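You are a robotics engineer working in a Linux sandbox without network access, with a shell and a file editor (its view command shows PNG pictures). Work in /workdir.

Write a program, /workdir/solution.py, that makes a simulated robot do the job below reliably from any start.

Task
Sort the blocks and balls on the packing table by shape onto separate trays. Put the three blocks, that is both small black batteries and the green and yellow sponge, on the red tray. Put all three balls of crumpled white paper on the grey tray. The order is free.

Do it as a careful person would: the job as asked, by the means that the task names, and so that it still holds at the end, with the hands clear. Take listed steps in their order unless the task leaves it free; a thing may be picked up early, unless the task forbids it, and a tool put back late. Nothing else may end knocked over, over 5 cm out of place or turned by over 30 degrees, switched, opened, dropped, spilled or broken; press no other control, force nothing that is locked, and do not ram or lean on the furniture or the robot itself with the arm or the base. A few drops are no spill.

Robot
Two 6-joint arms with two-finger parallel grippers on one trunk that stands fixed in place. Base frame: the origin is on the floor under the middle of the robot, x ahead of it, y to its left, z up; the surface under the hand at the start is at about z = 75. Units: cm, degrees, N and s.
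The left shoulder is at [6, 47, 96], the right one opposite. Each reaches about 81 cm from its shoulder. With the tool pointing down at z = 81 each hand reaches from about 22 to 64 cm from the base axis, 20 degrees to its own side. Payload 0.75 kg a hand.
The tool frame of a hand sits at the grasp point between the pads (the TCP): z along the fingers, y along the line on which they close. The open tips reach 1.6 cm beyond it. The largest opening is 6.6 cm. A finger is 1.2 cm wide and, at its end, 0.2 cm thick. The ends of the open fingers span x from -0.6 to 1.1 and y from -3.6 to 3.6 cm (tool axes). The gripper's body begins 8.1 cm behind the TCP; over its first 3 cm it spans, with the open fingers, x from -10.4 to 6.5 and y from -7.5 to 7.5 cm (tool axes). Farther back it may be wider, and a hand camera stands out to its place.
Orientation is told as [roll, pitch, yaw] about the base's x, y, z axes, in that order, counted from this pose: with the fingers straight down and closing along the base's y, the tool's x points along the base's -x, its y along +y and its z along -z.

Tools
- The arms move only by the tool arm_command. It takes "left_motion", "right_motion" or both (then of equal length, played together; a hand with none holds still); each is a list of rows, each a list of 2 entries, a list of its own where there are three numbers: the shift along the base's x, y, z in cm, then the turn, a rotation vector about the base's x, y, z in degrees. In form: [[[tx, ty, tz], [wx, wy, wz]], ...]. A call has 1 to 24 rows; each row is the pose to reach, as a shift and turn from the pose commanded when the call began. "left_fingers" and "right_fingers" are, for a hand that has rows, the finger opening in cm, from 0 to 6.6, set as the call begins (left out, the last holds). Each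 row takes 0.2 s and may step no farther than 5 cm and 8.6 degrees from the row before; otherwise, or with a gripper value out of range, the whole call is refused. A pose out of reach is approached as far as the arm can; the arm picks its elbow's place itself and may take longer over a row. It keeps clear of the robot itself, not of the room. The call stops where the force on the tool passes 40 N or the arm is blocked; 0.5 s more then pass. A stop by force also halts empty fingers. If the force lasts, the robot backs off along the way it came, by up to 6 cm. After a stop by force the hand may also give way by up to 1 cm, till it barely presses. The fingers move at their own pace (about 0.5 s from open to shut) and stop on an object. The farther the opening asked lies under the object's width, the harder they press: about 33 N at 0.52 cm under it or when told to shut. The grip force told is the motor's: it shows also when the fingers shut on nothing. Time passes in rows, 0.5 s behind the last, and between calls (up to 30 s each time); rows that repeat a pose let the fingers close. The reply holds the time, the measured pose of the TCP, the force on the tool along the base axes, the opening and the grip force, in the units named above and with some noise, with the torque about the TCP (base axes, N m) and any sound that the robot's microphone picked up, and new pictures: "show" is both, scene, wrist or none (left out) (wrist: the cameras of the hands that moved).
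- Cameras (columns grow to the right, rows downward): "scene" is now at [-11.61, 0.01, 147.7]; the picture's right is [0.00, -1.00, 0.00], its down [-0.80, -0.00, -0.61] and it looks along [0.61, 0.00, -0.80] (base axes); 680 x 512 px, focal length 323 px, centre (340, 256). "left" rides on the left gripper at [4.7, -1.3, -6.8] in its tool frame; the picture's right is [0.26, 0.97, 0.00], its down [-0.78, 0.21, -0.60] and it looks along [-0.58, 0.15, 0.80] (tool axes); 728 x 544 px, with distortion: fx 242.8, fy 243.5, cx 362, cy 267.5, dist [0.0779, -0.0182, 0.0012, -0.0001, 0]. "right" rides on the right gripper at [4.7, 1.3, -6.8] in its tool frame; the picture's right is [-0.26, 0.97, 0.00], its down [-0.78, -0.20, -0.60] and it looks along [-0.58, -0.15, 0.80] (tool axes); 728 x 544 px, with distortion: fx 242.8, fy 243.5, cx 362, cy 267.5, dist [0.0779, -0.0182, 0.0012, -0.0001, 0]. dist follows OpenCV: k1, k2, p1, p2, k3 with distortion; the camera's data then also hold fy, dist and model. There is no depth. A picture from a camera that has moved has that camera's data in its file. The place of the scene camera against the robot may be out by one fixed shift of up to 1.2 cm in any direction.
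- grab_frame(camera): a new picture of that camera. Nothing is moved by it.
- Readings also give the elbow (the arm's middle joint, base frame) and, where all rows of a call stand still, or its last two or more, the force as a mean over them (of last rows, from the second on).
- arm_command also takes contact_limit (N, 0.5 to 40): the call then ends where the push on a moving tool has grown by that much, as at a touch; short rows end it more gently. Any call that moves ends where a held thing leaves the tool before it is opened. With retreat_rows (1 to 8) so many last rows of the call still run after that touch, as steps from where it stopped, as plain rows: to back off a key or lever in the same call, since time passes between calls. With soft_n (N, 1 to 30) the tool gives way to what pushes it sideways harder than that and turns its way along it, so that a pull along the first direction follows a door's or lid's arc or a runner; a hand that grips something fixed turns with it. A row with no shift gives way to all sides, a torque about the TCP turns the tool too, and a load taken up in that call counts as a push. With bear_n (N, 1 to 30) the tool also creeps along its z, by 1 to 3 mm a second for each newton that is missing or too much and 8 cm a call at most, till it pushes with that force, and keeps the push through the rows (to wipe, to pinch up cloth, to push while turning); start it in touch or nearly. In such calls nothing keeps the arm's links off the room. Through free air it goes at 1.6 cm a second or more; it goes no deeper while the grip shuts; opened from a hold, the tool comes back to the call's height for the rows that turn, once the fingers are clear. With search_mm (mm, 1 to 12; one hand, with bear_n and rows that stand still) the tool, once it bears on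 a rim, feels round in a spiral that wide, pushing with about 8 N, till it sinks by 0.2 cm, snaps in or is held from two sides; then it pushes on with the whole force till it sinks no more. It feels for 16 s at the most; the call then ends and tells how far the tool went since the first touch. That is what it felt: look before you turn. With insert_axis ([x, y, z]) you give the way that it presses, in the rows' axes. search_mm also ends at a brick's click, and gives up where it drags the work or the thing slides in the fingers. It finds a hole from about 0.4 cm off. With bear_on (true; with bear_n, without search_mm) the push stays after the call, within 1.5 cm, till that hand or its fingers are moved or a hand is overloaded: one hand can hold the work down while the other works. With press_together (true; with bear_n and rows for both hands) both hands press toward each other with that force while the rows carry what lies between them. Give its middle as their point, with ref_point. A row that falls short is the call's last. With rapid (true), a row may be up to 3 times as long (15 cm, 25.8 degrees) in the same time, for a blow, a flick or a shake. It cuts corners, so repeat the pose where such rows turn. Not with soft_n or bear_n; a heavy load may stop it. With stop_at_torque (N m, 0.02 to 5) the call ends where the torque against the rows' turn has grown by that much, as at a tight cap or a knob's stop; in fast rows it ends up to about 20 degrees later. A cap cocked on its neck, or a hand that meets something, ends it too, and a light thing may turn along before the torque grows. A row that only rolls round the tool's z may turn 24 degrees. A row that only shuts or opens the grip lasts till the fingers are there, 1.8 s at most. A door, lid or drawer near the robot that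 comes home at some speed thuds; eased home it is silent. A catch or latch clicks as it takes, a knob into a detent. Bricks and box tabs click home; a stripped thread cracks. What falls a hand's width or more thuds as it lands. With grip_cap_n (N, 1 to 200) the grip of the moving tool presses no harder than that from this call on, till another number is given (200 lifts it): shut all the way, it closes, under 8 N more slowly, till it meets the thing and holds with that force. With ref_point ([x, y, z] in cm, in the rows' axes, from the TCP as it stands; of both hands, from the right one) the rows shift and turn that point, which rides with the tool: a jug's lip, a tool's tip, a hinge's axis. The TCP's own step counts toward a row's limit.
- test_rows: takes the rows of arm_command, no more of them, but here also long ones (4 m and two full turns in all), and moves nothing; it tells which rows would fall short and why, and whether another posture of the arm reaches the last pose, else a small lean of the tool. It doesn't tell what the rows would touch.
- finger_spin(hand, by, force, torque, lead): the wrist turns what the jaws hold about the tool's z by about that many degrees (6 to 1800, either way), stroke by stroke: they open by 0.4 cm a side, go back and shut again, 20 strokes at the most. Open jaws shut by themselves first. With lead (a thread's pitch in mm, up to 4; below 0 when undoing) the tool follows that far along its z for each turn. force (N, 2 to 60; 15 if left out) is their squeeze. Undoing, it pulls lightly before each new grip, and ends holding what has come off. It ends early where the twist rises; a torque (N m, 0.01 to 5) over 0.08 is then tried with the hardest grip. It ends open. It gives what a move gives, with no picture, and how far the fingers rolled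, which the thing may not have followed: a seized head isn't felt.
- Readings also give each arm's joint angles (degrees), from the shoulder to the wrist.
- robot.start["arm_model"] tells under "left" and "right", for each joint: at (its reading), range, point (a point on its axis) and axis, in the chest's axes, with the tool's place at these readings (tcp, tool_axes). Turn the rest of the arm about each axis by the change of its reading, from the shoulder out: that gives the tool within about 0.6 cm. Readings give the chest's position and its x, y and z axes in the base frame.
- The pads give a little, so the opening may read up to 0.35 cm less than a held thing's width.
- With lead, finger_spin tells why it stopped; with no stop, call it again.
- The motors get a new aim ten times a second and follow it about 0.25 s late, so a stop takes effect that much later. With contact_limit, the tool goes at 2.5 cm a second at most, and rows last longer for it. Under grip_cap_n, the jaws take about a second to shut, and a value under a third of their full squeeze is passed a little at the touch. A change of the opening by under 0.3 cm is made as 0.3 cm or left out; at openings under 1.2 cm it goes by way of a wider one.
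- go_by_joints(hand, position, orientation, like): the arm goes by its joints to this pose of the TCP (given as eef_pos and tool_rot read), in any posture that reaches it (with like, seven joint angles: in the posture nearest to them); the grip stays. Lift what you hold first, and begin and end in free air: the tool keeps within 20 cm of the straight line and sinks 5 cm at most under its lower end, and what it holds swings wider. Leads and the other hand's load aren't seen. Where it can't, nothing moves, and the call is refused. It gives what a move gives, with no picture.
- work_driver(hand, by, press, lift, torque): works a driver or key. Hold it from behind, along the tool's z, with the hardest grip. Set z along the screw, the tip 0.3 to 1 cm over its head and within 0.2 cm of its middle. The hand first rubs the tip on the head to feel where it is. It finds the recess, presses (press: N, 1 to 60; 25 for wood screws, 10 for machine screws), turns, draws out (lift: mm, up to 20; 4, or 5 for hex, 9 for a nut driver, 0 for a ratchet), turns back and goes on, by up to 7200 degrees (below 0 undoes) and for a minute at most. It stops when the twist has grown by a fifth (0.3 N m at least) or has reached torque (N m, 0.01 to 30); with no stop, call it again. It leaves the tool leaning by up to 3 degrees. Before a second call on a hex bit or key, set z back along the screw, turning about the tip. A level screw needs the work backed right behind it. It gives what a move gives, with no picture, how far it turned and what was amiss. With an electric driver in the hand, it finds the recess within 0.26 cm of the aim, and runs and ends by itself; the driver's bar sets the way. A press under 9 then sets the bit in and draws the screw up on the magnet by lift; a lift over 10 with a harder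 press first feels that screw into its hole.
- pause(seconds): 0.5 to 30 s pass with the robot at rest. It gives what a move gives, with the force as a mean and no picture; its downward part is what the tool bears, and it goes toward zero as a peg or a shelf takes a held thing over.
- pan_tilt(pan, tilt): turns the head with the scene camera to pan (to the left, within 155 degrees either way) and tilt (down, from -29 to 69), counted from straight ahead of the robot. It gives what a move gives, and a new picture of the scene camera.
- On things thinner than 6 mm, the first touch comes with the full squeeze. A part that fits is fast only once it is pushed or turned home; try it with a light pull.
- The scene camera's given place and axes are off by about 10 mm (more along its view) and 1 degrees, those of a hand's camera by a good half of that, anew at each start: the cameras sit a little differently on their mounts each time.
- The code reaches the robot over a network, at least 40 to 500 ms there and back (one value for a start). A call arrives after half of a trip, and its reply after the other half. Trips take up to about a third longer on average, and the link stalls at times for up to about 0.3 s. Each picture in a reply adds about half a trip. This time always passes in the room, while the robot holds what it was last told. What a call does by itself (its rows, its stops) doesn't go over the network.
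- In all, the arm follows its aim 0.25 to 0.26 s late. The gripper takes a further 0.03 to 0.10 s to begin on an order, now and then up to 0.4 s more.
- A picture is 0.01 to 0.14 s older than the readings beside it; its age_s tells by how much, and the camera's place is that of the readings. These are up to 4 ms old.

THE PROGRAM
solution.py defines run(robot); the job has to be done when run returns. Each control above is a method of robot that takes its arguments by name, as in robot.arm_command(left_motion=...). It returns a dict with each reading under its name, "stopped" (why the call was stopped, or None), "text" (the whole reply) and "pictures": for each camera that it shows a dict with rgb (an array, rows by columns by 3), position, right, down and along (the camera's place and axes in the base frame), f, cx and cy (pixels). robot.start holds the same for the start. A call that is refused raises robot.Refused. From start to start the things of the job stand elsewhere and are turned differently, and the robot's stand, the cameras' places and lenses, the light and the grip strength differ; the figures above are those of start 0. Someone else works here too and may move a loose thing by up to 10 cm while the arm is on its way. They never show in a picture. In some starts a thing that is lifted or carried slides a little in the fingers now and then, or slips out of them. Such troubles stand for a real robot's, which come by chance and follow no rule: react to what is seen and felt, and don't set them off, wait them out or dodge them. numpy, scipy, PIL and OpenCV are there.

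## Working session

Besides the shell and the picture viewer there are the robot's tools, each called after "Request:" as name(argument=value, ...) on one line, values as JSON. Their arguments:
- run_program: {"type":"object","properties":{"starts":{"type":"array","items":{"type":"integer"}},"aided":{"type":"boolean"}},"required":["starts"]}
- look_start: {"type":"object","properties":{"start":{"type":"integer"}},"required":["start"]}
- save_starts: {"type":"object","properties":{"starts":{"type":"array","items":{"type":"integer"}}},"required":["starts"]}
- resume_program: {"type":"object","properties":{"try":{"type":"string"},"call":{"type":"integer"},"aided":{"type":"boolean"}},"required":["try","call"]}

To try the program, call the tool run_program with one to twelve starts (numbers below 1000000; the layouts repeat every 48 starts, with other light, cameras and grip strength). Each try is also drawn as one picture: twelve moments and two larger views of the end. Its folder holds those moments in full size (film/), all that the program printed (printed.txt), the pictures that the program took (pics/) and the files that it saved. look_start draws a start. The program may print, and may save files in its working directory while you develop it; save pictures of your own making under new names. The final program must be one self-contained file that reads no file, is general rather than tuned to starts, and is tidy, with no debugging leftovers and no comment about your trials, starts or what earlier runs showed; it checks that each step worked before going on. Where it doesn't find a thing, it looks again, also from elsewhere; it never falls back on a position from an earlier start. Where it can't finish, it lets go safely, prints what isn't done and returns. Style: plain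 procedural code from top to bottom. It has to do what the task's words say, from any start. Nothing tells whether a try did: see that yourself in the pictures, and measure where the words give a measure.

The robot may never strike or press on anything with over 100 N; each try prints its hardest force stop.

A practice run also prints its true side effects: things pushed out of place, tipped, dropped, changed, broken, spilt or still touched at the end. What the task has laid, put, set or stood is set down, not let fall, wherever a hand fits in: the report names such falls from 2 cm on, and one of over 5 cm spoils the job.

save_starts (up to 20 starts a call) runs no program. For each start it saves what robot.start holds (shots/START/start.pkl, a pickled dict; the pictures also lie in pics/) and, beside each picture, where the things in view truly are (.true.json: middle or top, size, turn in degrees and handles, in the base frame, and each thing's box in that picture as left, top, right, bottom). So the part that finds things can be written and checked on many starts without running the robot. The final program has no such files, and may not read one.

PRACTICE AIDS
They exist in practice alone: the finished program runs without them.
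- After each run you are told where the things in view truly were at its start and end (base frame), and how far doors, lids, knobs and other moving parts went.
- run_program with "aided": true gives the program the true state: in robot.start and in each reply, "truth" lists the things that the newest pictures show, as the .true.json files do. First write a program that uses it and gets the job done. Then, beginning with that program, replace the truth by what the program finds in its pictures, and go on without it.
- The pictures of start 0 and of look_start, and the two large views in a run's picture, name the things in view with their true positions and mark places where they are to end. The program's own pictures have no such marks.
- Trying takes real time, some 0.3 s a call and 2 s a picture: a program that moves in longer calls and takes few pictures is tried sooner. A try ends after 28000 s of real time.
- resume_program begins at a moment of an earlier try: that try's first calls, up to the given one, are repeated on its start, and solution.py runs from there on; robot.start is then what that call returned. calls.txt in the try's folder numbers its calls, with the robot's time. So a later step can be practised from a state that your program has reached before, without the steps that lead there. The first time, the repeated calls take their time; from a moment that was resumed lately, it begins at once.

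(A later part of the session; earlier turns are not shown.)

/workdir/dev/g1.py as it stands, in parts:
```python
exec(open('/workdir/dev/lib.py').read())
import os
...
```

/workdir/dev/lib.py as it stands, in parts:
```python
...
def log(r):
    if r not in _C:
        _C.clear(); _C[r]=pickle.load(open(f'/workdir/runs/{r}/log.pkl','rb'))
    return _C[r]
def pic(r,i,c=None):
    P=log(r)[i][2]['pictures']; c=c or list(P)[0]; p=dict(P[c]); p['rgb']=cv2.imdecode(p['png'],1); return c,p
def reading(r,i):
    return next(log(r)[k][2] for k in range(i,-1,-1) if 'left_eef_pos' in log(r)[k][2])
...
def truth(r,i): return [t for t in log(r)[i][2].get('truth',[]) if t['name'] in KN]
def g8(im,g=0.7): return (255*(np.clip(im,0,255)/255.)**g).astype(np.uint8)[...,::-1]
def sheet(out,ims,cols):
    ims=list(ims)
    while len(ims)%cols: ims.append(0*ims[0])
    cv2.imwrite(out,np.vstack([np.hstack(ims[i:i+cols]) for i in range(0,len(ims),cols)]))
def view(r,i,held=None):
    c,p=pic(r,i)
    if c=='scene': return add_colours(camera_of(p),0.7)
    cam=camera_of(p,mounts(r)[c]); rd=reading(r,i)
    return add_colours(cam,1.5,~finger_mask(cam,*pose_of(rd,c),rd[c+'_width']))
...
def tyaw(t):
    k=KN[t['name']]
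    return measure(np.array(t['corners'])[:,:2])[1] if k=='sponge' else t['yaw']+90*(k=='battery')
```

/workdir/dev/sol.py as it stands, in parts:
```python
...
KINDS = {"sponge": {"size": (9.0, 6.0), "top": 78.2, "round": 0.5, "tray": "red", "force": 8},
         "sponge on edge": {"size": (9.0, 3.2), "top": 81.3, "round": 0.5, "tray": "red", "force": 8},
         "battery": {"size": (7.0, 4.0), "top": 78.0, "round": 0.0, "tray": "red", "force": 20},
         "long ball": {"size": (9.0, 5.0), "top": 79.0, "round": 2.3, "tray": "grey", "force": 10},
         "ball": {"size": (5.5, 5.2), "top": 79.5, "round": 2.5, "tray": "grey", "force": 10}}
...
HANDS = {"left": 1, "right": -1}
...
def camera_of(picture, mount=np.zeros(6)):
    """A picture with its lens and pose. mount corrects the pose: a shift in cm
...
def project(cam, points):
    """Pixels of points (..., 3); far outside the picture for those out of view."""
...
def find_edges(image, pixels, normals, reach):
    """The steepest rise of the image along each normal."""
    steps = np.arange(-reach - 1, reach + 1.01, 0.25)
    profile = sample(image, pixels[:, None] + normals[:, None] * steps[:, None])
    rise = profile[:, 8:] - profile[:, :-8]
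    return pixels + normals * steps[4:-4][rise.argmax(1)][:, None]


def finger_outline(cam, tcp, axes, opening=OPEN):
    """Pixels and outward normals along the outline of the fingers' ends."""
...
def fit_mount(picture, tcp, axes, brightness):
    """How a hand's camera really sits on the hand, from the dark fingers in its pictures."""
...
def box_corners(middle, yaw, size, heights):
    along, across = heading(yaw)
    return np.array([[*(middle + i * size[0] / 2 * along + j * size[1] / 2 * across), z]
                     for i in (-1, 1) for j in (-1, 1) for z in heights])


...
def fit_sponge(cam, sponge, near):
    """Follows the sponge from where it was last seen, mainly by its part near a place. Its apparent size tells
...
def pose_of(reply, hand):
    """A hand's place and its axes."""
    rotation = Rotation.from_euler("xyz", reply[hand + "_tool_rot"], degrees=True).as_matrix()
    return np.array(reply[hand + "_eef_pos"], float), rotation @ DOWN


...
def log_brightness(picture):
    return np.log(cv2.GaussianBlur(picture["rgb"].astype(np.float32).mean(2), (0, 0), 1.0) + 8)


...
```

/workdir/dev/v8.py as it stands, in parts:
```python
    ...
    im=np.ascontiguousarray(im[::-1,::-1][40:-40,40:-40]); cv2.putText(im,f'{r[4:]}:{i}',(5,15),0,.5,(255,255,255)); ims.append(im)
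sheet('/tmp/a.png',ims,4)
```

```bash
cd /workdir && grep FIT_MOUNT runs/030_start106/trace.txt; for r in runs/030_*; do echo $r $(grep FIT_MOUNT $r/trace.txt | tail -n 2 | cut -c10-); done; python3 dev/sv.py 030_start106 030_start121 030_start135 030_start96 030_start97 030_start15 030_start108 030_start134; cat > dev/v9.py <<'E'
"""hand picture with finger outline and sponge fit; run:idx"""
exec(open('/workdir/dev/lib.py').read())
ims=[]
for a in sys.argv[1:]:
    r,i=a.split(':'); i=int(i); c,p=pic(r,i); cam=view(r,i); rd=reading(r,i); tcp,axes=pose_of(rd,c)
    t=[t for t in truth(r,i) if t['name']=='sponge'][0]
    s={**KINDS['sponge'],'at':np.array(t['centre'][:2]),'yaw':tyaw(t)}
    for _ in range(2): s=fit_sponge(cam,s,tcp[:2])
    im=np.ascontiguousarray(cv2.resize(g8(cam['rgb'],.45),None,fx=2,fy=2))
    for q in finger_outline(cam,tcp,axes,rd[c+'_width'])[0]: cv2.circle(im,tuple((q*2+.5).astype(int)),1,(0,0,255),-1)
    C=box_corners(s['at'],s['yaw'],s['size'],[s['top']])[[0,1,3,2,0]]
    P=project(cam,np.vstack([np.linspace(a,b,20) for a,b in zip(C,C[1:])]))
    for q in P: cv2.circle(im,tuple((q*2+.5).astype(int)),1,(255,0,255),-1)
    im=np.ascontiguousarray(im[100:800,280:1180]); cv2.putText(im,a[4:],(5,15),0,.5,(255,255,255)); ims.append(im); print(a,s['at'],s['yaw'],s['top'],tcp,t['centre'])
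sheet('/tmp/a.png',ims,2)
E
python3 dev/v9.py 030_start106:200 030_start106:217 030_start106:256 030_start106:275
```

```text
FIT_MOUNT [0.7, 0.04, -1.0, -0.41, -0.43, -0.29]
FIT_MOUNT [0.65, 0.1, -0.96, -0.3, -0.43, -0.22]
FIT_MOUNT [0.3, -0.23, -0.41, -0.51, 0.3, -0.38]
FIT_MOUNT [0.33, -0.1, -0.4, -0.21, 0.33, -0.32]
FIT_MOUNT [0.69, 0.1, -0.96, -0.29, -0.27, -0.34]
FIT_MOUNT [0.74, 0.1, -0.99, -0.39, -0.25, -0.26]
FIT_MOUNT [0.4, -0.1, -0.27, -0.34, 0.51, -0.27]
FIT_MOUNT [0.74, 0.29, -1.33, -1.23, 0.25, -2.24]
runs/030_start106 [0.4, -0.1, -0.27, -0.34, 0.51, -0.27] [0.74, 0.29, -1.33, -1.23, 0.25, -2.24]
runs/030_start108 [0.17, 0.39, 1.03, 0.3, 0.31, -0.13] [0.17, 0.37, 0.95, 0.34, 0.26, -0.36]
runs/030_start121 [-0.64, -0.13, -1.19, 0.42, -0.83, 1.61] [-0.26, 0.04, -2.0, 0.34, 0.19, 0.22]
runs/030_start134 [0.57, 0.28, 0.45, 0.6, 0.33, -0.39] [0.51, 0.3, 0.38, 0.59, 0.22, -0.4]
runs/030_start135 [0.2, -0.31, -0.25, -0.26, 0.93, 0.21] [0.21, -0.38, -0.25, -0.2, 1.1, 0.19]
runs/030_start15 [0.31, 0.67, -0.33, 0.2, 0.24, -0.68] [0.31, 0.68, -0.32, 0.19, 0.14, -0.69]
runs/030_start96 [-0.03, 0.27, -1.04, 0.09, 0.74, -0.61] [-0.14, 0.24, -1.09, -0.07, 0.77, -0.46]
runs/030_start97 [0.06, -0.81, 0.55, 0.02, 0.35, 0.07] [0.04, -0.82, 0.47, -0.15, 0.17, 0.32]
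== 030_start106
#178 [47.16,-18.01]y54 right via=('right',2.4) o2.4 1.9 grip [54,0,0] (4.2 +0.07 t+4 m0.6) (4.2 +0.05 t+3 m0.5) (4.1 +0.10 t+3 m0.4) (4.3 +0.06 t+3 m0.5) (3.9 -0.17 t+3 m0.4) n40 end3.2 aim-0.35 w2.21 TAKE!n40
#284 [45.89,-17.38]y-58 right via=('right',2.4) o2.4 2.4 grip [-58,2,0] (5.5 -0.42 t+1 m-0.1) (5.1 +0.36 t+0 m-0.1) (5.7 +0.32 t-0 m-0.0) (5.0 -0.26 t+1 m0.1) (4.8 +0.25 t-1 m-0.1) (4.8 -0.17 t+4 m0.7) (4.8 +0.10 t+3 m0.6) (4.5 -0.24 t+3 m0.6) TAKE!n45
#402 [48.6,-19.08]y-42 right via=('right',-2.4) o-2.4 3.9 grip [138,0,0] (5.8 +0.26 t-6 m0.7) (5.7 -0.17 t-1 m0.5) (5.7 -0.03 t-1 m0.6) TAKE!n21
#462 [49.48,-22.97]y-57 right via=('right',2.4) o2.4 5.3 grip [-57,20,0] (4.8 +0.22 t+3 m0.7) (4.6 +0.04 t+3 m0.7) (4.5 -0.25 t+0 m0.4) (4.9 -0.27 t+1 m-0.0) (5.3 +0.37 t+0 m-0.1) (4.0 -0.08 t+0 m0.5) (5.0 -0.25 t+1 m-0.0) TAKE!n45
== 030_start121
#154 [27.29,-21.8]y-59 right o2.4 6.5 grip [121,26,0] (5.7 -0.26 t+0 m0.1) (4.7 -0.15 t+4 m0.6) (4.8 -0.23 t+4 m0.8) (5.0 +0.35 t-0 m0.1) (5.7 +0.63 t-1 m-0.2) (4.9 -0.35 t+1 m0.1) (4.5 -0.26 t+3 m0.6) (4.4 +0.06 t+2 m0.7) TAKE!n45
#280 [24.74,-20.26]y-47 right o2.4 9.6 grip [133,24,0] (5.6 -0.27 t+0 m0.1) (5.4 +0.59 t-1 m-0.2) (4.8 +0.26 t-1 m-0.0) (4.5 -0.67 t+5 m0.9) (4.1 +0.08 t+4 m0.7) n35 end3.1 aim-0.31 w3.47
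== 030_start135
#176 [27.95,-26.82]y30 right via=('right',-2.4) o-2.4 2.8 grip [30,0,0] n8 end2.7 aim+0.15 w4.5
#230 [37.22,-4.07]y77 right o2.4 4.8 grip [77,24,0] (3.6 +0.10 t-3 m0.4) (5.5 +0.30 t-1 m-0.0) (4.5 -0.15 t+4 m0.6) (4.8 -0.24 t+0 m-0.1) (5.5 +0.40 t-1 m0.0) (4.7 -0.12 t+4 m0.7) n42 end2.5 aim+0.01 w4.4
== 030_start96
#179 [32.93,-25.59]y-23 right o2.4 12.6 grip [157,30,0] n10 end2.6 aim-0.06 w4.58
== 030_start97
#170 [25.02,-41.86]y52 right o-2.4 2.9 grip [52,-2,0] (4.6 +0.09 t-3 m0.4) (4.8 +0.00 t+1 m0.4) n19 end2.6 aim+0.14 w4.6
== 030_start15
#50 [38.33,-29.91]y-72 right o2.4 6.6 grip [108,28,0] (5.0 -0.32 t+0 m-0.0) n14 end2.3 aim-0.06 w4.0
== 030_start108
#167 [27.21,-28.6]y52 right o-2.4 6.4 grip [52,0,0] n8 end2.3 aim+0.15 w4.12
== 030_start134
#111 [27.97,-30.69]y-29 right o2.4 8.1 grip [151,28,0] n8 end3.3 aim-0.06 w3.78
030_start106:200 [ 47.38 -18.62] 55.18745345518492 78.82913572264117 [ 44.05 -22.63  78.45] [47.7, -18.9, 76.6]
030_start106:217 [ 47.63 -17.13] 63.70339907263191 78.79197481981505 [ 45.32 -21.02  78.43] [48.0, -17.4, 76.6]
030_start106:256 [ 47.83 -15.74] 75.88568269996516 78.802125802005 [ 46.34 -19.94  78.51] [48.1, -16.0, 76.6]
030_start106:275 [ 47.76 -14.51] 84.71237537090988 78.62681736582711 [ 47.2  -18.01  78.57] [48.1, -15.0, 76.6]
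```

View /tmp/a.png

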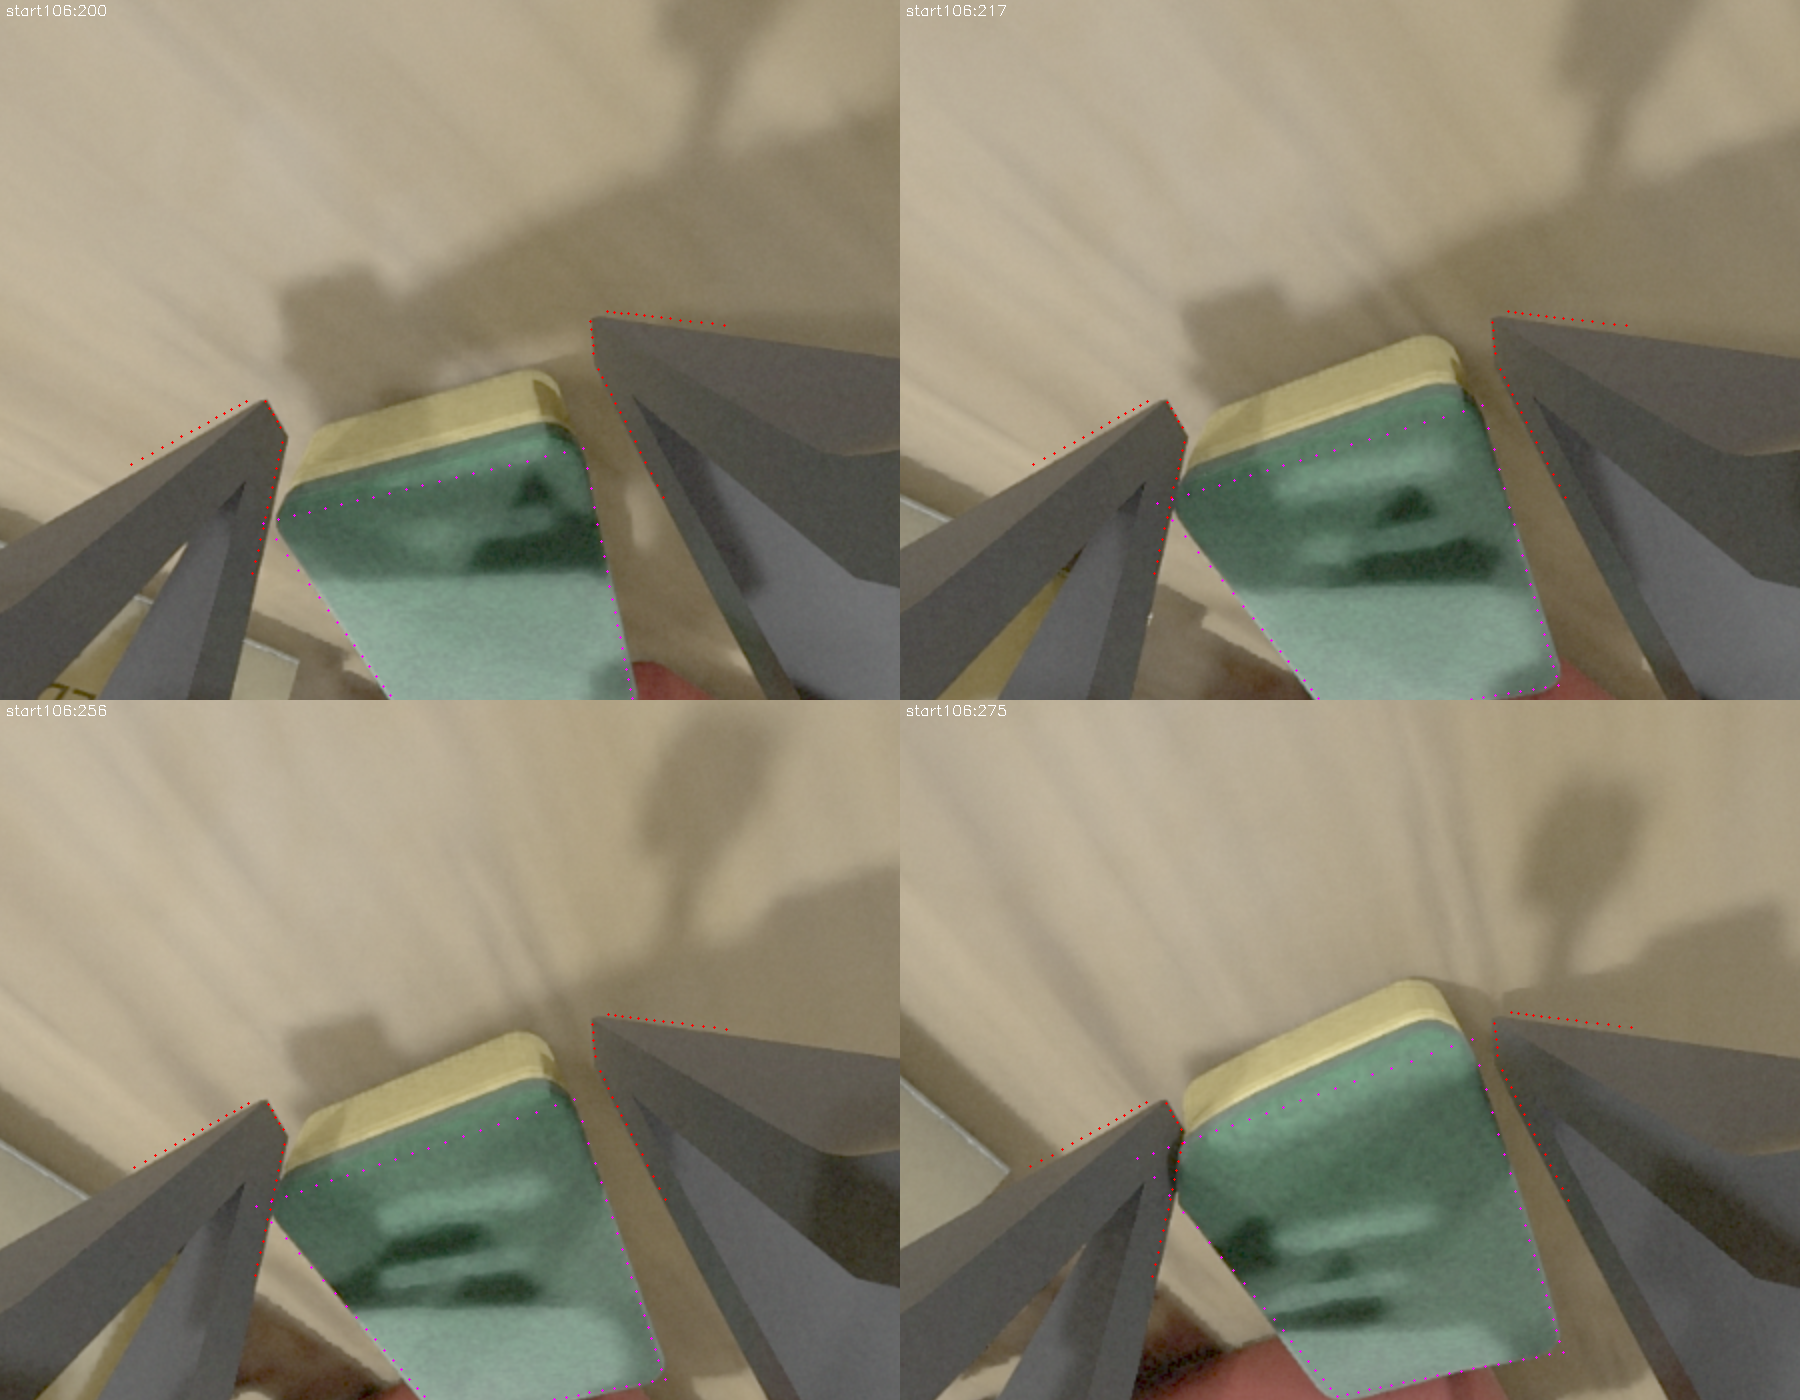

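```bash
cd /workdir && cat > dev/m1.py <<'E'
"""collects open-hand frames per run and hand"""
exec(open('/workdir/dev/lib.py').read())
import os
def collect():
    out={}
    for r in sorted(os.listdir('/workdir/runs')):
        if r<'019' or not os.path.exists(f'/workdir/runs/{r}/log.pkl'): continue
        f=f'/tmp/m1_{r}.pkl'
        if not os.path.exists(f):
            o={}
            for h in HANDS:
                ii=[i for i,(n,k,d) in enumerate(log(r)) if h in d['pictures'] and reading(r,i)[h+'_width']>6.5]
                ii=ii[:9]+ii[9::6][:8]
                if len(ii)<5: continue
                o[h]=[(i,log(r)[i][2]['pictures'][h],pose_of(reading(r,i),h),reading(r,i)[h+'_width']) for i in ii]
            pickle.dump(o,open(f,'wb'))
        for h,v in pickle.load(open(f,'rb')).items(): out.setdefault((r[9:],h),(r,v))
    return out
def dec(p): return {**p,'rgb':cv2.imdecode(p['png'],1)}
if __name__=='__main__':
  for (s,h),(r,F) in collect().items():
    Bs=[log_brightness(dec(f[1])) for f in F]; p=dec(F[1][1]); pose=F[1][2]
    M=[fit_mount(p,*pose,np.mean(Bs[:n],0)) for n in (3,4,5)]+[fit_mount(p,*pose,np.percentile(Bs,75,axis=0))]
    px,nr=finger_outline(camera_of(p,M[-1]),*pose); e=((find_edges(np.percentile(Bs,75,axis=0),px,nr,5)-px)*nr).sum(1)
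    res=[np.median(x) for half in np.split(e,2) for x in np.split(half,[7,14,19,26])]
    print(s,h[0],len(F),M[-1],'dev',np.abs(np.array(M[:3])-M[3]).max(0),'res',np.round(res,1))
E
time python3 dev/m1.py
```

```text
Still running in the background as job /tmp/bash_jobs.1000/ae089ed9845f (pid 8421).
```

```bash
cat /tmp/bash_jobs.1000/ae089ed9845f/stdout | tr -s ' ' | cut -c1-170; cat /tmp/bash_jobs.1000/ae089ed9845f/stderr
```

```text
14 l 7 [ 0.41 -0.73 -0.95 -0.09 -0.36 -0.04] dev [0.04 0.02 0.03 0.15 0.17 0.06] res [ 0. -0.2 0.5 0. -0.5 0. 0.2 0.5 -0.2 -0.2]
14 r 11 [-0.29 0.81 -0.87 -0.16 0.58 0.1 ] dev [0.04 0.01 0.04 0.14 0.22 0.02] res [-0.2 0.2 0.2 0. -0.2 0. 0. 0.5 0. -0.2]
17 l 9 [ 0.06 -0.15 0.12 -0.05 0.09 0.04] dev [0.06 0.15 0.12 0.05 0.09 0.04] res [ 0. 0. 0.2 -0.2 -0.2 0. 0. 0.2 0. 0. ]
17 r 13 [0.21 0.17 0.76 0.7 0.34 0.18] dev [0.03 0.02 0.03 0.05 0.21 0.06] res [-0.2 0.2 0. 0. 0. 0. 0. 0. 0. -0.2]
27 l 12 [ 0.19 0.37 -0.23 0.06 -0.75 -0.04] dev [0.03 0.04 0.01 0.24 0.17 0.02] res [ 0. -0.2 0.2 -0.2 -0.2 0. 0. 0. 0. -0.2]
27 r 17 [ 0.75 0.71 -0.47 0.03 0.55 -0.16] dev [0.03 0.07 0.03 0.33 0.19 0.07] res [ 0. 0. 0. 0. 0. -0.2 -0.2 0.2 -0.2 0. ]
30 l 12 [ 0.05 -0.1 -0.37 0.19 -0.26 0.18] dev [0.07 0.05 0.02 0.33 0.37 0.05] res [-0.2 0. 0.7 -0.2 -0.2 0. 0. 0.2 -0.2 0. ]
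30 r 11 [ 0.1 -0.38 -0.44 -0.12 0.24 0.14] dev [0.02 0.08 0.06 0.4 0.1 0.1 ] res [ 0. 0. 0.2 -0.2 0. 0. 0. 0. -0.2 0. ]
4 l 13 [ 0.51 -0.18 -0.15 0.12 -0.86 0.46] dev [0.08 0.01 0.07 0.12 0.5 0.05] res [ 0. 0. 0.2 0. -0.2 0. 0. 0.2 0. 0. ]
4 r 17 [ 0.08 0.38 0.43 -0.15 0.33 -0.91] dev [0.01 0.06 0.06 0.35 0.05 0.02] res [-0.2 0.5 0.2 0. 0. -0.2 0. 1.2 -0.5 -0.2]
9 l 9 [-0.18 -0.27 0.26 -0.44 -0.14 0.23] dev [0.02 0.01 0.01 0.12 0.13 0.04] res [-0.2 -0.2 0.5 -0.2 -0.2 0. -0.2 0.2 0. 0. ]
9 r 17 [-0.29 0.34 -0.96 -0.12 0.48 0.03] dev [0.07 0.06 0.06 0.23 0.33 0.02] res [-0.2 0.2 1. -0.2 -0.2 0. 0. 0.5 0. -0.2]
12 r 17 [ 0.16 0.04 0.32 -0.13 0.13 -0.47] dev [0.06 0.02 0.02 0.08 0.37 0.15] res [ 0. -0.2 0.2 -0.2 0. -0.2 0. 0.5 0. -0.2]
2 r 12 [ 0.22 -0.62 0.27 0.3 0.95 -0.53] dev [0.06 0.03 0.03 0.35 0.35 0.04] res [ 0.2 0. 0. -0.2 0. 0. -0.2 0.2 -0.2 0. ]
2 l 11 [ 0.53 -0.72 -1. -0.21 -0.22 0.63] dev [0.03 0.01 0.02 0.04 0.15 0.04] res [ 0. -0.2 0.2 -0.2 -0.2 -0.2 0. 0.2 0. 0. ]
53 r 16 [-0.25 0.05 1.52 -0.21 -0.12 0.04] dev [0.01 0.03 0.04 0.09 0.11 0.09] res [-0.2 0. 1. -0.2 -0.2 0. -0.2 0.7 -0.2 -0.2]
60 r 17 [-0.19 0.52 -0.38 0.02 0.04 0.07] dev [0.04 0.02 0.04 0.27 0.23 0.07] res [ 1. -0.5 0.5 -0.2 -0.2 0. 0. 0.5 -0.5 -0.2]
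75 r 13 [ 0.47 -0.51 -0.16 0.11 0.76 -0.44] dev [0.05 0.03 0.02 0.24 0.25 0.02] res [ 0. 0.2 0. 0. 0. -0.2 -0.2 0.5 -0.2 -0.2]
28 l 9 [-0.43 0.22 -0.64 0.29 0.13 -0.35] dev [0.03 0.03 0.01 0.25 0.12 0.06] res [-0.2 -0.2 0.2 -0.5 0. 0. 0. 0. 0. 0. ]
28 r 14 [ 0.29 -0.07 -0.51 0.2 0.11 -0.48] dev [0.02 0.03 0.02 0.14 0.09 0.01] res [ 0. 0. 0.5 -0.2 -0.2 -0.2 -0.2 0.5 -0.5 -0.2]
33 l 9 [ 0.52 0.65 -0.51 0.07 -0.72 -0.57] dev [0.03 0.01 0.03 0.11 0.2 0.09] res [-0.2 0. 0.7 -0.2 -0.5 0. 0. 0.2 -0.2 -0.2]
33 r 11 [-0.06 0.21 -0.5 0.06 0.31 -0.09] dev [0.02 0.04 0.02 0.19 0.1 0.01] res [ 0. 0. 0. 0. 0. 0. -0.2 0.2 -0.2 -0.2]
35 l 11 [-0.29 -0.21 -0.37 -0.05 -0.72 -0.04] dev [0.1 0.03 0.05 0.14 0.56 0.13] res [-0.2 0. 0.5 -0.2 -0.2 0. 0. 0.2 0. 0. ]
35 r 14 [ 0.41 -0.07 0.47 -0.1 1.04 0.24] dev [0.01 0.03 0.07 0.41 0.15 0.07] res [-0.2 0. 0.2 0. -0.2 -0.2 -0.2 0.5 -0.2 -0.2]
15 l 9 [-0.02 0.33 0.89 -0.13 -0.49 -0.23] dev [0.05 0.03 0.03 0.12 0.24 0.04] res [ 0. -0.2 0. 0. -0.2 -0.2 0.2 0.2 0. 0. ]
15 r 17 [ 0.32 0.54 -0.45 0.43 0.34 -0.65] dev [0.08 0.03 0.01 0.18 0.38 0.06] res [-0.2 0.2 0.7 -0.5 0. 0. -0.2 0.7 -0.2 -0.2]
19 l 9 [ 0.26 0.69 0.24 -0.04 -0.35 0.09] dev [0.02 0.02 0.04 0.08 0.19 0.1 ] res [ 0. 0. 0.5 0. 0. 0. 0. 0.2 -0.2 0. ]
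19 r 11 [-0.04 -0.21 -0.88 -0.51 0.9 -0.15] dev [0.02 0.05 0.04 0.23 0.07 0.04] res [ 0.2 0. 0.2 -0.2 0. -0.2 -0.2 0.5 0. -0.5]
34 l 9 [ 0.13 0.01 -0.58 -0.09 -0.09 -0.33] dev [0.05 0.06 0.05 0.31 0.22 0.08] res [0. 0. 0.2 0. 0. 0. 0. 0. 0. 0. ]
34 r 13 [-0.72 0.26 0.42 0.4 -0.19 -0.18] dev [0.08 0.01 0.03 0.16 0.47 0.02] res [-0.2 0. 0.5 -0.2 -0.2 -0.2 0. 0.5 -0.5 0. ]
37 l 9 [-0.11 0.03 -0.56 0.3 -0.02 -0.49] dev [0.05 0.02 0.05 0.22 0.3 0.15] res [-0.2 0. 0.2 -0.2 0. 0. 0. 0. 0. -0.2]
37 r 11 [ 0.3 -0.3 0.76 -0.28 0.32 -1.03] dev [0.05 0.02 0.04 0.1 0.33 0.07] res [ 0. 0. 0.2 0. -0.2 0. -0.2 0.5 -0.2 -0.5]
40 l 10 [ 0.42 -0.17 -0.15 0.49 -0.96 -0.18] dev [0.07 0.04 0.02 0.31 0.39 0.02] res [ 0. 0. 0.5 -0.2 -0.2 -0.2 0. 0.2 -0.2 -0.2]
40 r 13 [-0.03 0.59 1.28 0.48 -0. -1.1 ] dev [0.08 0. 0.06 0.2 0.52 0.05] res [-0.2 0.2 0.2 0. 0. -0.2 -0.2 0.5 -0.2 -0.2]
45 l 10 [ 0.22 -0.52 1.17 0.03 -0.25 0.24] dev [0.05 0.01 0.01 0.09 0.33 0.01] res [ 0. 0. 0.2 -0.2 -0.2 0. 0. 0.2 -0.2 0. ]
45 r 11 [-0.43 -0.11 0.33 -0.41 0.48 0.26] dev [0.04 0.05 0.01 0.37 0.23 0.08] res [-0.2 0. 0. 0. -0.2 0. -0.2 1. -0.2 -0.2]
106 l 9 [ 0.67 0.02 -1.07 -0.12 -0.61 -0.24] dev [0.07 0.04 0.07 0.35 0.38 0.06] res [ 0. -0.2 0.5 -0.2 -0.5 0. 0. 0.2 0. -0.2]
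106 r 17 [ 0.34 -0.24 -0.46 -0.27 0.49 -0.37] dev [0.3 0.44 1. 1.11 0.31 1.92] res [ 0. -0.2 0.2 0. -0.2 -0.2 0. 0.2 -0.2 0. ]
108 l 9 [ 0.78 0.03 -0.08 1.13 -0.14 -0.44] dev [0.06 0.05 0.03 0.36 0.33 0.05] res [-0.2 0. 0.5 -0.2 0. 0. 0. 0. 0. 0. ]
108 r 10 [ 0.17 0.4 1.01 0.21 0.51 -0.37] dev [0.08 0.02 0.01 0.1 0.46 0.14] res [ 0. -2. 0.2 -0.2 0. -0.2 0. 0.7 -0.5 0. ]
121 l 10 [ 0.04 -0.08 -0.73 -0.03 -0.11 -0.33] dev [0.03 0.03 0.04 0.18 0.15 0.05] res [-0.2 0. 0.7 -0.2 -0.5 0. 0. 0.5 -0.2 -0.2]
121 r 17 [-0.72 -0.19 -1.31 0.71 -1.01 1.52] dev [0.09 0.03 0.09 0.43 0.51 0.13] res [ 0. 0. -1. 0.2 -0.2 -0.2 0. 0.5 -0.7 0. ]
134 l 9 [-0.44 0.46 0.78 -0.68 -0.48 0.47] dev [0.04 0.03 0.04 0.1 0.25 0.06] res [-0.2 -0.2 0.5 -0.2 -0.2 0. 0. 0.2 0. 0. ]
134 r 11 [ 0.38 0.21 0.41 0.45 0.06 -0.4 ] dev [0.04 0.02 0.03 0.06 0.22 0.06] res [ 0. 0. 0.2 0. -0.2 0. -0.2 0.5 -0.5 0. ]
135 l 7 [-0.26 -0.36 0.3 -0.47 -0.54 0.25] dev [0.05 0.02 0.01 0.18 0.27 0.01] res [-0.2 -0.2 0.5 -0.2 -0.2 0. 0. 0. 0. 0. ]
135 r 17 [ 0.18 -0.37 -0.37 -0.26 0.93 0.21] dev [0.05 0.03 0.04 0.08 0.28 0.13] res [ 0.2 -0.2 -0.2 0. 0. 0. 0. 0.2 0. 0. ]
96 l 10 [ 0.07 -0.63 -0.13 -0.2 -0.36 0.27] dev [0.05 0.04 0.02 0.28 0.3 0.05] res [ 0. -0.2 0.2 0. -0.2 0. 0. 0.2 -0.2 0. ]
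96 r 11 [-0.15 0.17 -1.2 0.05 0.38 -0.51] dev [0.08 0.01 0.06 0.13 0.37 0.13] res [0. 0. 0. 0. 0. 0. 0. 0.2 0. 0. ]
97 l 7 [ 0.91 0.45 0.32 -0.41 -0.33 0.08] dev [0.04 0.02 0.02 0.11 0.22 0.05] res [ 0. -0.2 0.5 -0.2 0. -0.2 0. 0.5 -0.2 0. ]
97 r 12 [ 0.01 -0.89 0.46 -0.02 0.45 0.1 ] dev [0.02 0.02 0.04 0.04 0.09 0.08] res [ 0. 0. 0.2 0. 0. 0. 0. 0.7 -0.2 -0.2]

real	9m57.079s
user	9m45.772s
sys	0m3.056s
```

```bash
cd /workdir && cat > /tmp/q.py <<'E'
__name__='x'
exec(open('/workdir/dev/m1.py').read())
Cc=collect(); ims=[]
for key,M in ((('106','right'),[0.34,-0.24,-0.46,-0.27,0.49,-0.37]),(('121','right'),[-0.72,-0.19,-1.31,0.71,-1.01,1.52])):
    r,F=Cc[key]; print([(f[0],f[3]) for f in F])
    for k in (0,2,4,12):
        p=dec(F[k][1]); cam=camera_of(p,np.array(M)); im=np.ascontiguousarray(cv2.resize(g8(cam['rgb'],.45),None,fx=2.5,fy=2.5))
        for q in finger_outline(cam,*F[k][2])[0]: cv2.circle(im,tuple((q*2.5+.75).astype(int)),1,(0,0,255),-1)
        y0=int(finger_outline(cam,*F[k][2])[0][:,1].min()*2.5)-40; x0=int(finger_outline(cam,*F[k][2])[0][:,0].min()*2.5)-40
        ims.append(im[y0:y0+380,x0:x0+920])
sheet('/tmp/a.png',ims,2)
E
python3 /tmp/q.py; grep FIT_MOUNT runs/030_start121/trace.txt
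```

```text
[(0, 6.6), (13, 6.6), (15, 6.6), (148, 6.6), (150, 6.6), (180, 6.55), (184, 6.55), (192, 6.55), (194, 6.55), (196, 6.55), (209, 6.55), (222, 6.55), (235, 6.55), (248, 6.55), (261, 6.55), (273, 6.55), (302, 6.6)]
[(0, 6.59), (12, 6.59), (14, 6.59), (92, 6.59), (94, 6.59), (157, 6.57), (160, 6.57), (168, 6.57), (170, 6.57), (172, 6.57), (185, 6.57), (198, 6.57), (211, 6.57), (224, 6.57), (236, 6.57), (250, 6.57), (263, 6.57)]
FIT_MOUNT [0.08, -0.07, -0.73, -0.07, 0.05, -0.37]
FIT_MOUNT [0.04, -0.04, -0.79, -0.13, -0.03, -0.33]
FIT_MOUNT [-0.3, -0.0, -2.06, 0.4, 0.07, 0.19]
FIT_MOUNT [-0.3, 0.08, -2.03, 0.38, 0.09, 0.15]
FIT_MOUNT [0.07, -0.08, -0.71, -0.02, 0.04, -0.31]
FIT_MOUNT [0.06, -0.01, -0.73, -0.16, -0.03, -0.33]
FIT_MOUNT [-0.64, -0.13, -1.19, 0.42, -0.83, 1.61]
FIT_MOUNT [-0.26, 0.04, -2.0, 0.34, 0.19, 0.22]
```

View /tmp/a.png

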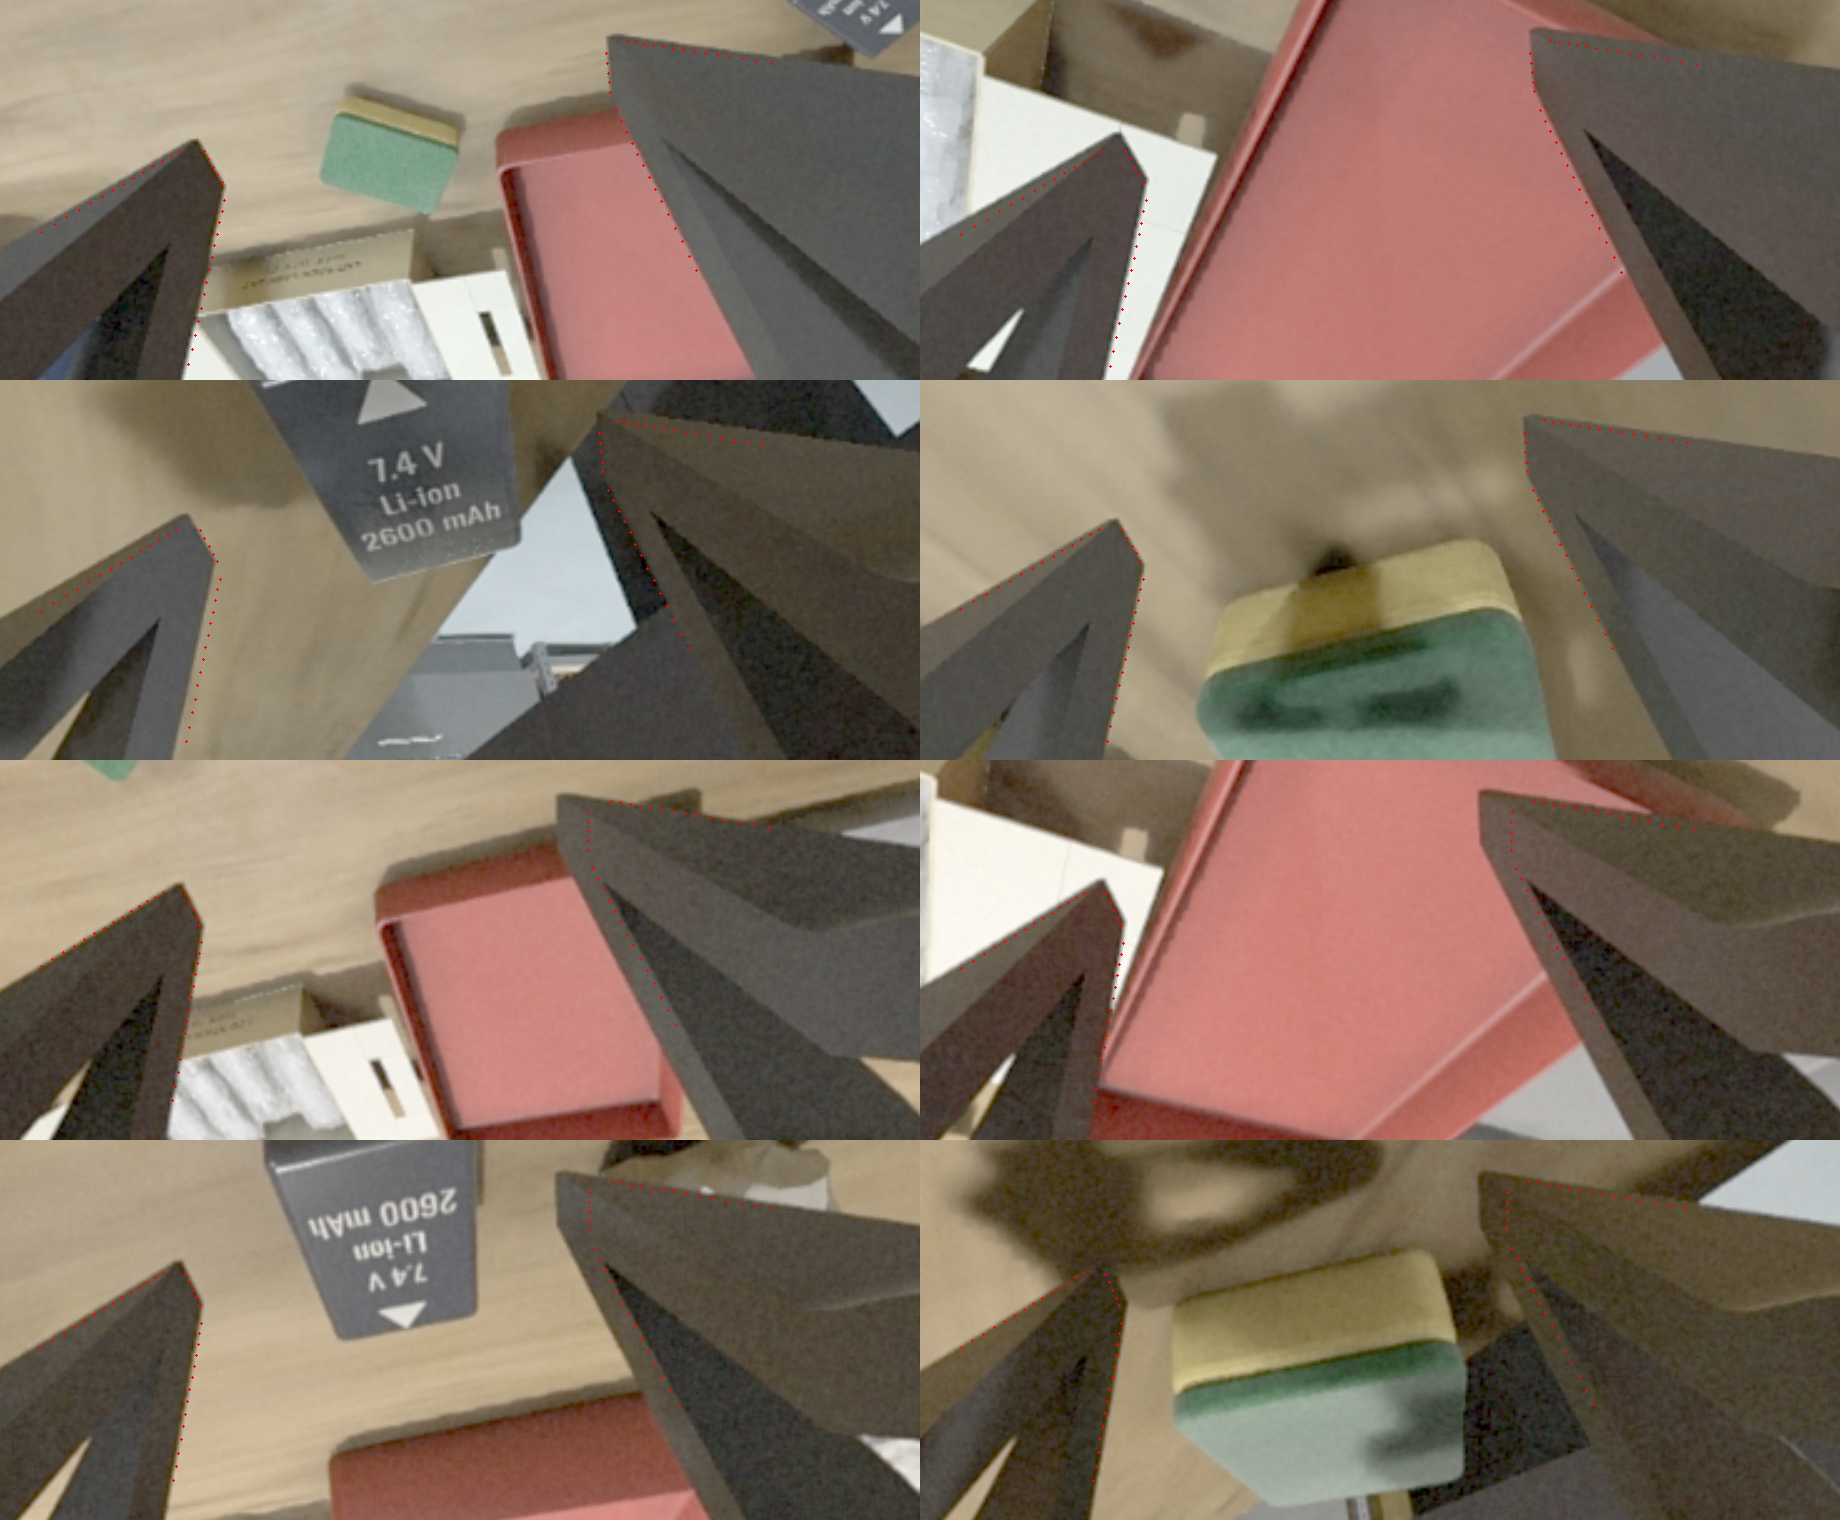

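```bash
cd /workdir && cat > /tmp/q.py <<'E'
exec(open('/workdir/dev/lib.py').read())
for r in ('030_start106','030_start121','030_start135'):
    L=log(r); h='right'; o=[]
    i=[i for i,(n,k,d) in enumerate(L) if n=='grab_frame'][0]
    if r.endswith('106'): print({k:v for k,v in L[i][2].items() if k not in('pictures','truth')}, {k:v for k,v in list(L[i][2]['pictures'].values())[0].items() if k!='png'})
    for i,(n,k,d) in enumerate(L):
        if h in d['pictures']:
            p=d['pictures'][h]; tcp,ax=pose_of(reading(r,i),h); A=np.array([p['right'],p['down'],p['along']]).T
            rel=ax.T@(np.array(p['position'])-tcp); R=ax.T@A
            if i==0: rel0,R0=rel,R; print(rel0)
            # tcp as the camera's pose tells it, against the last reading, in tool axes
            ax2=A@R0.T; t2=np.array(p['position'])-ax2@rel0
            o.append([i,*(ax.T@(t2-tcp)),*Rotation.from_matrix(ax.T@ax2).as_rotvec(degrees=True)])
    o=np.array(o); print(o[:22]); print(o.std(0),np.abs(o).max(0))
E
python3 /tmp/q.py
```

```text
{'stopped': None, 'text': 'taken', 'taken': ''} {'position': array([-11.81,   0.02, 147.48]), 'right': array([ 0., -1.,  0.]), 'down': array([-0.81, -0.  , -0.59]), 'along': array([ 0.59,  0.  , -0.81]), 'f': 353.2, 'cx': 340.0, 'cy': 256.0, 'age_s': 0.108}
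[ 4.71  1.24 -6.66]
[[  0.    -0.    -0.     0.    -0.    -0.     0.  ]
 [ 13.    -0.08   0.    -0.01  -0.03  -0.13  -0.  ]
 [ 15.     0.05   0.02   0.11  -0.14   0.04   0.07]
 [148.     0.12  -0.01  -0.02  -0.    -0.14   0.1 ]
 [150.     0.11  -0.04  -0.04  -0.04  -0.06   0.08]
 [180.    -0.03  -0.02   0.01   0.02  -0.04   0.04]
 [184.     0.    -0.04  -0.03  -0.05   0.     0.  ]
 [192.     0.03  -0.02  -0.03  -0.04   0.03   0.01]
 [194.     0.03  -0.02  -0.02  -0.    -0.01   0.05]
 [196.     0.04  -0.01  -0.02  -0.04   0.04  -0.01]
 [198.     0.03  -0.04   0.02  -0.04  -0.01   0.06]
 [200.    -0.01  -0.    -0.04  -0.03   0.01   0.07]
 [202.    -0.03  -0.05  -0.03  -0.05   0.     0.07]
 [204.     0.03  -0.03   0.01  -0.03   0.07  -0.01]
 [207.     0.03  -0.04  -0.03  -0.06   0.02   0.05]
 [209.    -0.01  -0.02  -0.08  -0.04   0.01   0.02]
 [211.    -0.02  -0.05   0.01  -0.01   0.03   0.  ]
 [213.     0.01   0.    -0.04  -0.08   0.02   0.11]
 [215.    -0.01  -0.01  -0.04   0.02  -0.03   0.06]
 [217.     0.01  -0.03  -0.04   0.    -0.04   0.05]
 [220.     0.01  -0.01  -0.02  -0.07   0.02   0.01]
 [222.    -0.    -0.08  -0.06   0.02  -0.09   0.03]]
[125.66   0.04   0.05   0.03   0.07   0.06   0.07] [569.     0.13   0.16   0.16   0.31   0.2    0.3 ]
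[ 4.34  1.16 -6.17]
[[  0.     0.     0.     0.    -0.    -0.    -0.  ]
 [ 12.    -0.04  -0.02   0.05  -0.08  -0.1    0.01]
 [ 14.     0.04   0.     0.08  -0.06   0.02   0.02]
 [ 92.     0.03  -0.05   0.05  -0.11   0.01   0.03]
 [ 94.     0.02  -0.02   0.03  -0.09  -0.02   0.  ]
 [157.     0.03   0.04   0.01  -0.12  -0.08   0.04]
 [160.     0.07  -0.01   0.04  -0.14  -0.07   0.07]
 [168.     0.05   0.04   0.    -0.13  -0.05   0.09]
 [170.     0.03   0.05   0.02  -0.19  -0.16   0.09]
 [172.     0.02   0.06   0.04  -0.16  -0.18   0.04]
 [174.     0.06   0.02   0.03  -0.19  -0.13   0.03]
 [177.     0.06   0.03   0.    -0.15  -0.13   0.07]
 [179.     0.05   0.04   0.01  -0.16  -0.08   0.04]
 [181.     0.04   0.04   0.03  -0.15  -0.12   0.08]
 [183.     0.06   0.06  -0.01  -0.15  -0.13   0.06]
 [185.     0.05   0.02   0.01  -0.11  -0.07   0.06]
 [187.     0.03   0.03   0.04  -0.11  -0.13   0.04]
 [190.     0.05   0.01   0.    -0.13  -0.08   0.09]
 [192.     0.03   0.     0.04  -0.12  -0.09   0.15]
 [194.     0.02   0.03   0.03  -0.13  -0.11   0.13]
 [196.     0.02   0.04   0.01  -0.21  -0.14   0.03]
 [198.     0.01   0.02   0.    -0.08  -0.16   0.09]]
[79.62  0.02  0.02  0.02  0.04  0.04  0.04] [364.     0.1    0.08   0.08   0.23   0.2    0.15]
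[ 4.79  1.23 -6.68]
[[  0.     0.     0.    -0.     0.     0.     0.  ]
 [ 12.    -0.05  -0.01   0.04   0.     0.02  -0.12]
 [ 14.     0.02   0.01   0.25  -0.04   0.21  -0.09]
 [116.     0.06  -0.     0.01  -0.03  -0.04  -0.  ]
 [119.     0.01   0.01  -0.02  -0.01  -0.02  -0.04]
 [147.     0.06   0.05   0.01  -0.07  -0.07   0.02]
 [149.     0.04   0.03  -0.03  -0.08  -0.1   -0.02]
 [179.     0.02   0.01   0.04  -0.02   0.    -0.07]
 [181.    -0.01   0.     0.06   0.01   0.     0.01]
 [189.     0.04  -0.03   0.05   0.03  -0.02  -0.09]
 [191.     0.03  -0.02   0.03   0.04  -0.01  -0.11]
 [193.     0.04  -0.02   0.05  -0.06   0.04  -0.02]
 [195.     0.02   0.02   0.02  -0.07  -0.07  -0.05]
 [197.     0.02  -0.01   0.03  -0.03   0.01  -0.04]
 [199.     0.02   0.01   0.02  -0.03   0.03  -0.04]
 [201.     0.03  -0.     0.03  -0.02  -0.02  -0.1 ]
 [203.     0.01   0.     0.03  -0.05  -0.05  -0.05]
 [232.     0.06   0.07  -0.01  -0.02  -0.04  -0.02]
 [234.     0.07   0.05   0.02   0.01  -0.05  -0.03]
 [242.     0.09   0.05  -0.04   0.07  -0.11   0.04]
 [244.     0.07   0.08   0.02  -0.02  -0.02  -0.04]
 [246.     0.04   0.05  -0.    -0.04  -0.09  -0.06]]
[75.74  0.03  0.03  0.04  0.04  0.05  0.04] [331.     0.09   0.08   0.25   0.08   0.21   0.12]
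```

```bash
cd /workdir && cat > /tmp/q.py <<'E'
import re,glob
for f in sorted(glob.glob('/workdir/runs/03*/trace.txt')+glob.glob('/workdir/runs/029*/trace.txt')):
    last={'l':6.6,'r':6.6}; o=[]
    for l in open(f):
        m=re.match(r'  #(\d+) ([lr]) .* w (\S+) ',l)
        if not m: continue
        w=float(m[3]); h=m[2]
        if w>6.4 and last[h]<6.4: o.append(f'{h}{last[h]:.1f}>{w}')
        last[h]=w
    print(f[14:26],*o)
E
python3 /tmp/q.py
```

```text
029_start15/ l3.7>6.6 l3.7>6.58 l3.7>6.48 r5.5>6.6 r4.1>6.6 r5.7>6.6 r5.5>6.6 r5.5>6.6
029_start19/ l3.7>6.51 r5.5>6.59 r3.9>6.59 r5.8>6.59 l3.4>6.55 l3.4>6.59 r5.5>6.59
029_start34/ l4.1>6.61 r3.6>6.61 r5.8>6.61 r5.5>6.54 r5.5>6.58 l4.0>6.54 l3.5>6.47
029_start37/ l3.5>6.61 r5.5>6.58 r5.5>6.55 l3.7>6.61 l3.7>6.53 r3.5>6.61 r5.7>6.61
029_start40/ l3.6>6.6 l3.7>6.58 r5.5>6.55 l3.7>6.53 r4.4>6.6 r5.8>6.6 l5.5>6.6 r5.5>6.55
029_start45/ l3.6>6.61 l3.9>6.57 r4.5>6.61 r5.7>6.61 r5.5>6.55 l5.5>6.55 r5.5>6.55 l3.7>6.52
030_start106 l3.6>6.49 l3.6>6.58 l3.6>6.6 l5.5>6.58 r5.5>6.55 r0.8>6.6
030_start108 l3.4>6.5 l3.6>6.53 l3.5>6.6 r5.5>6.6 l5.5>6.57 r3.5>6.57 r5.8>6.57
030_start121 l3.7>6.48 l3.5>6.59 r5.5>6.57 l5.5>6.57 r3.2>6.57 r6.0>6.57 l3.8>6.59
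030_start134 l3.7>6.54 l3.7>6.54 l3.6>6.6 r3.5>6.57 r6.0>6.57 r5.5>6.6 r5.5>6.54
030_start135 l3.7>6.45 l3.8>6.54 l3.5>6.6 r5.5>6.57 r5.5>6.57 r4.2>6.6 r5.7>6.6 r4.2>6.54 r5.7>6.6
030_start15/ l3.7>6.54 r3.5>6.56 r5.7>6.6 r5.5>6.6 l3.4>6.6 l3.7>6.6 r5.5>6.54
030_start96/ l3.7>6.47 l3.7>6.6 l4.0>6.58 r5.5>6.6 l5.5>6.55 r4.5>6.6 r5.7>6.6
030_start97/ l3.6>6.46 r5.5>6.6 l3.8>6.6 l3.1>6.58 r5.5>6.6 r4.3>6.58 r6.0>6.58
```

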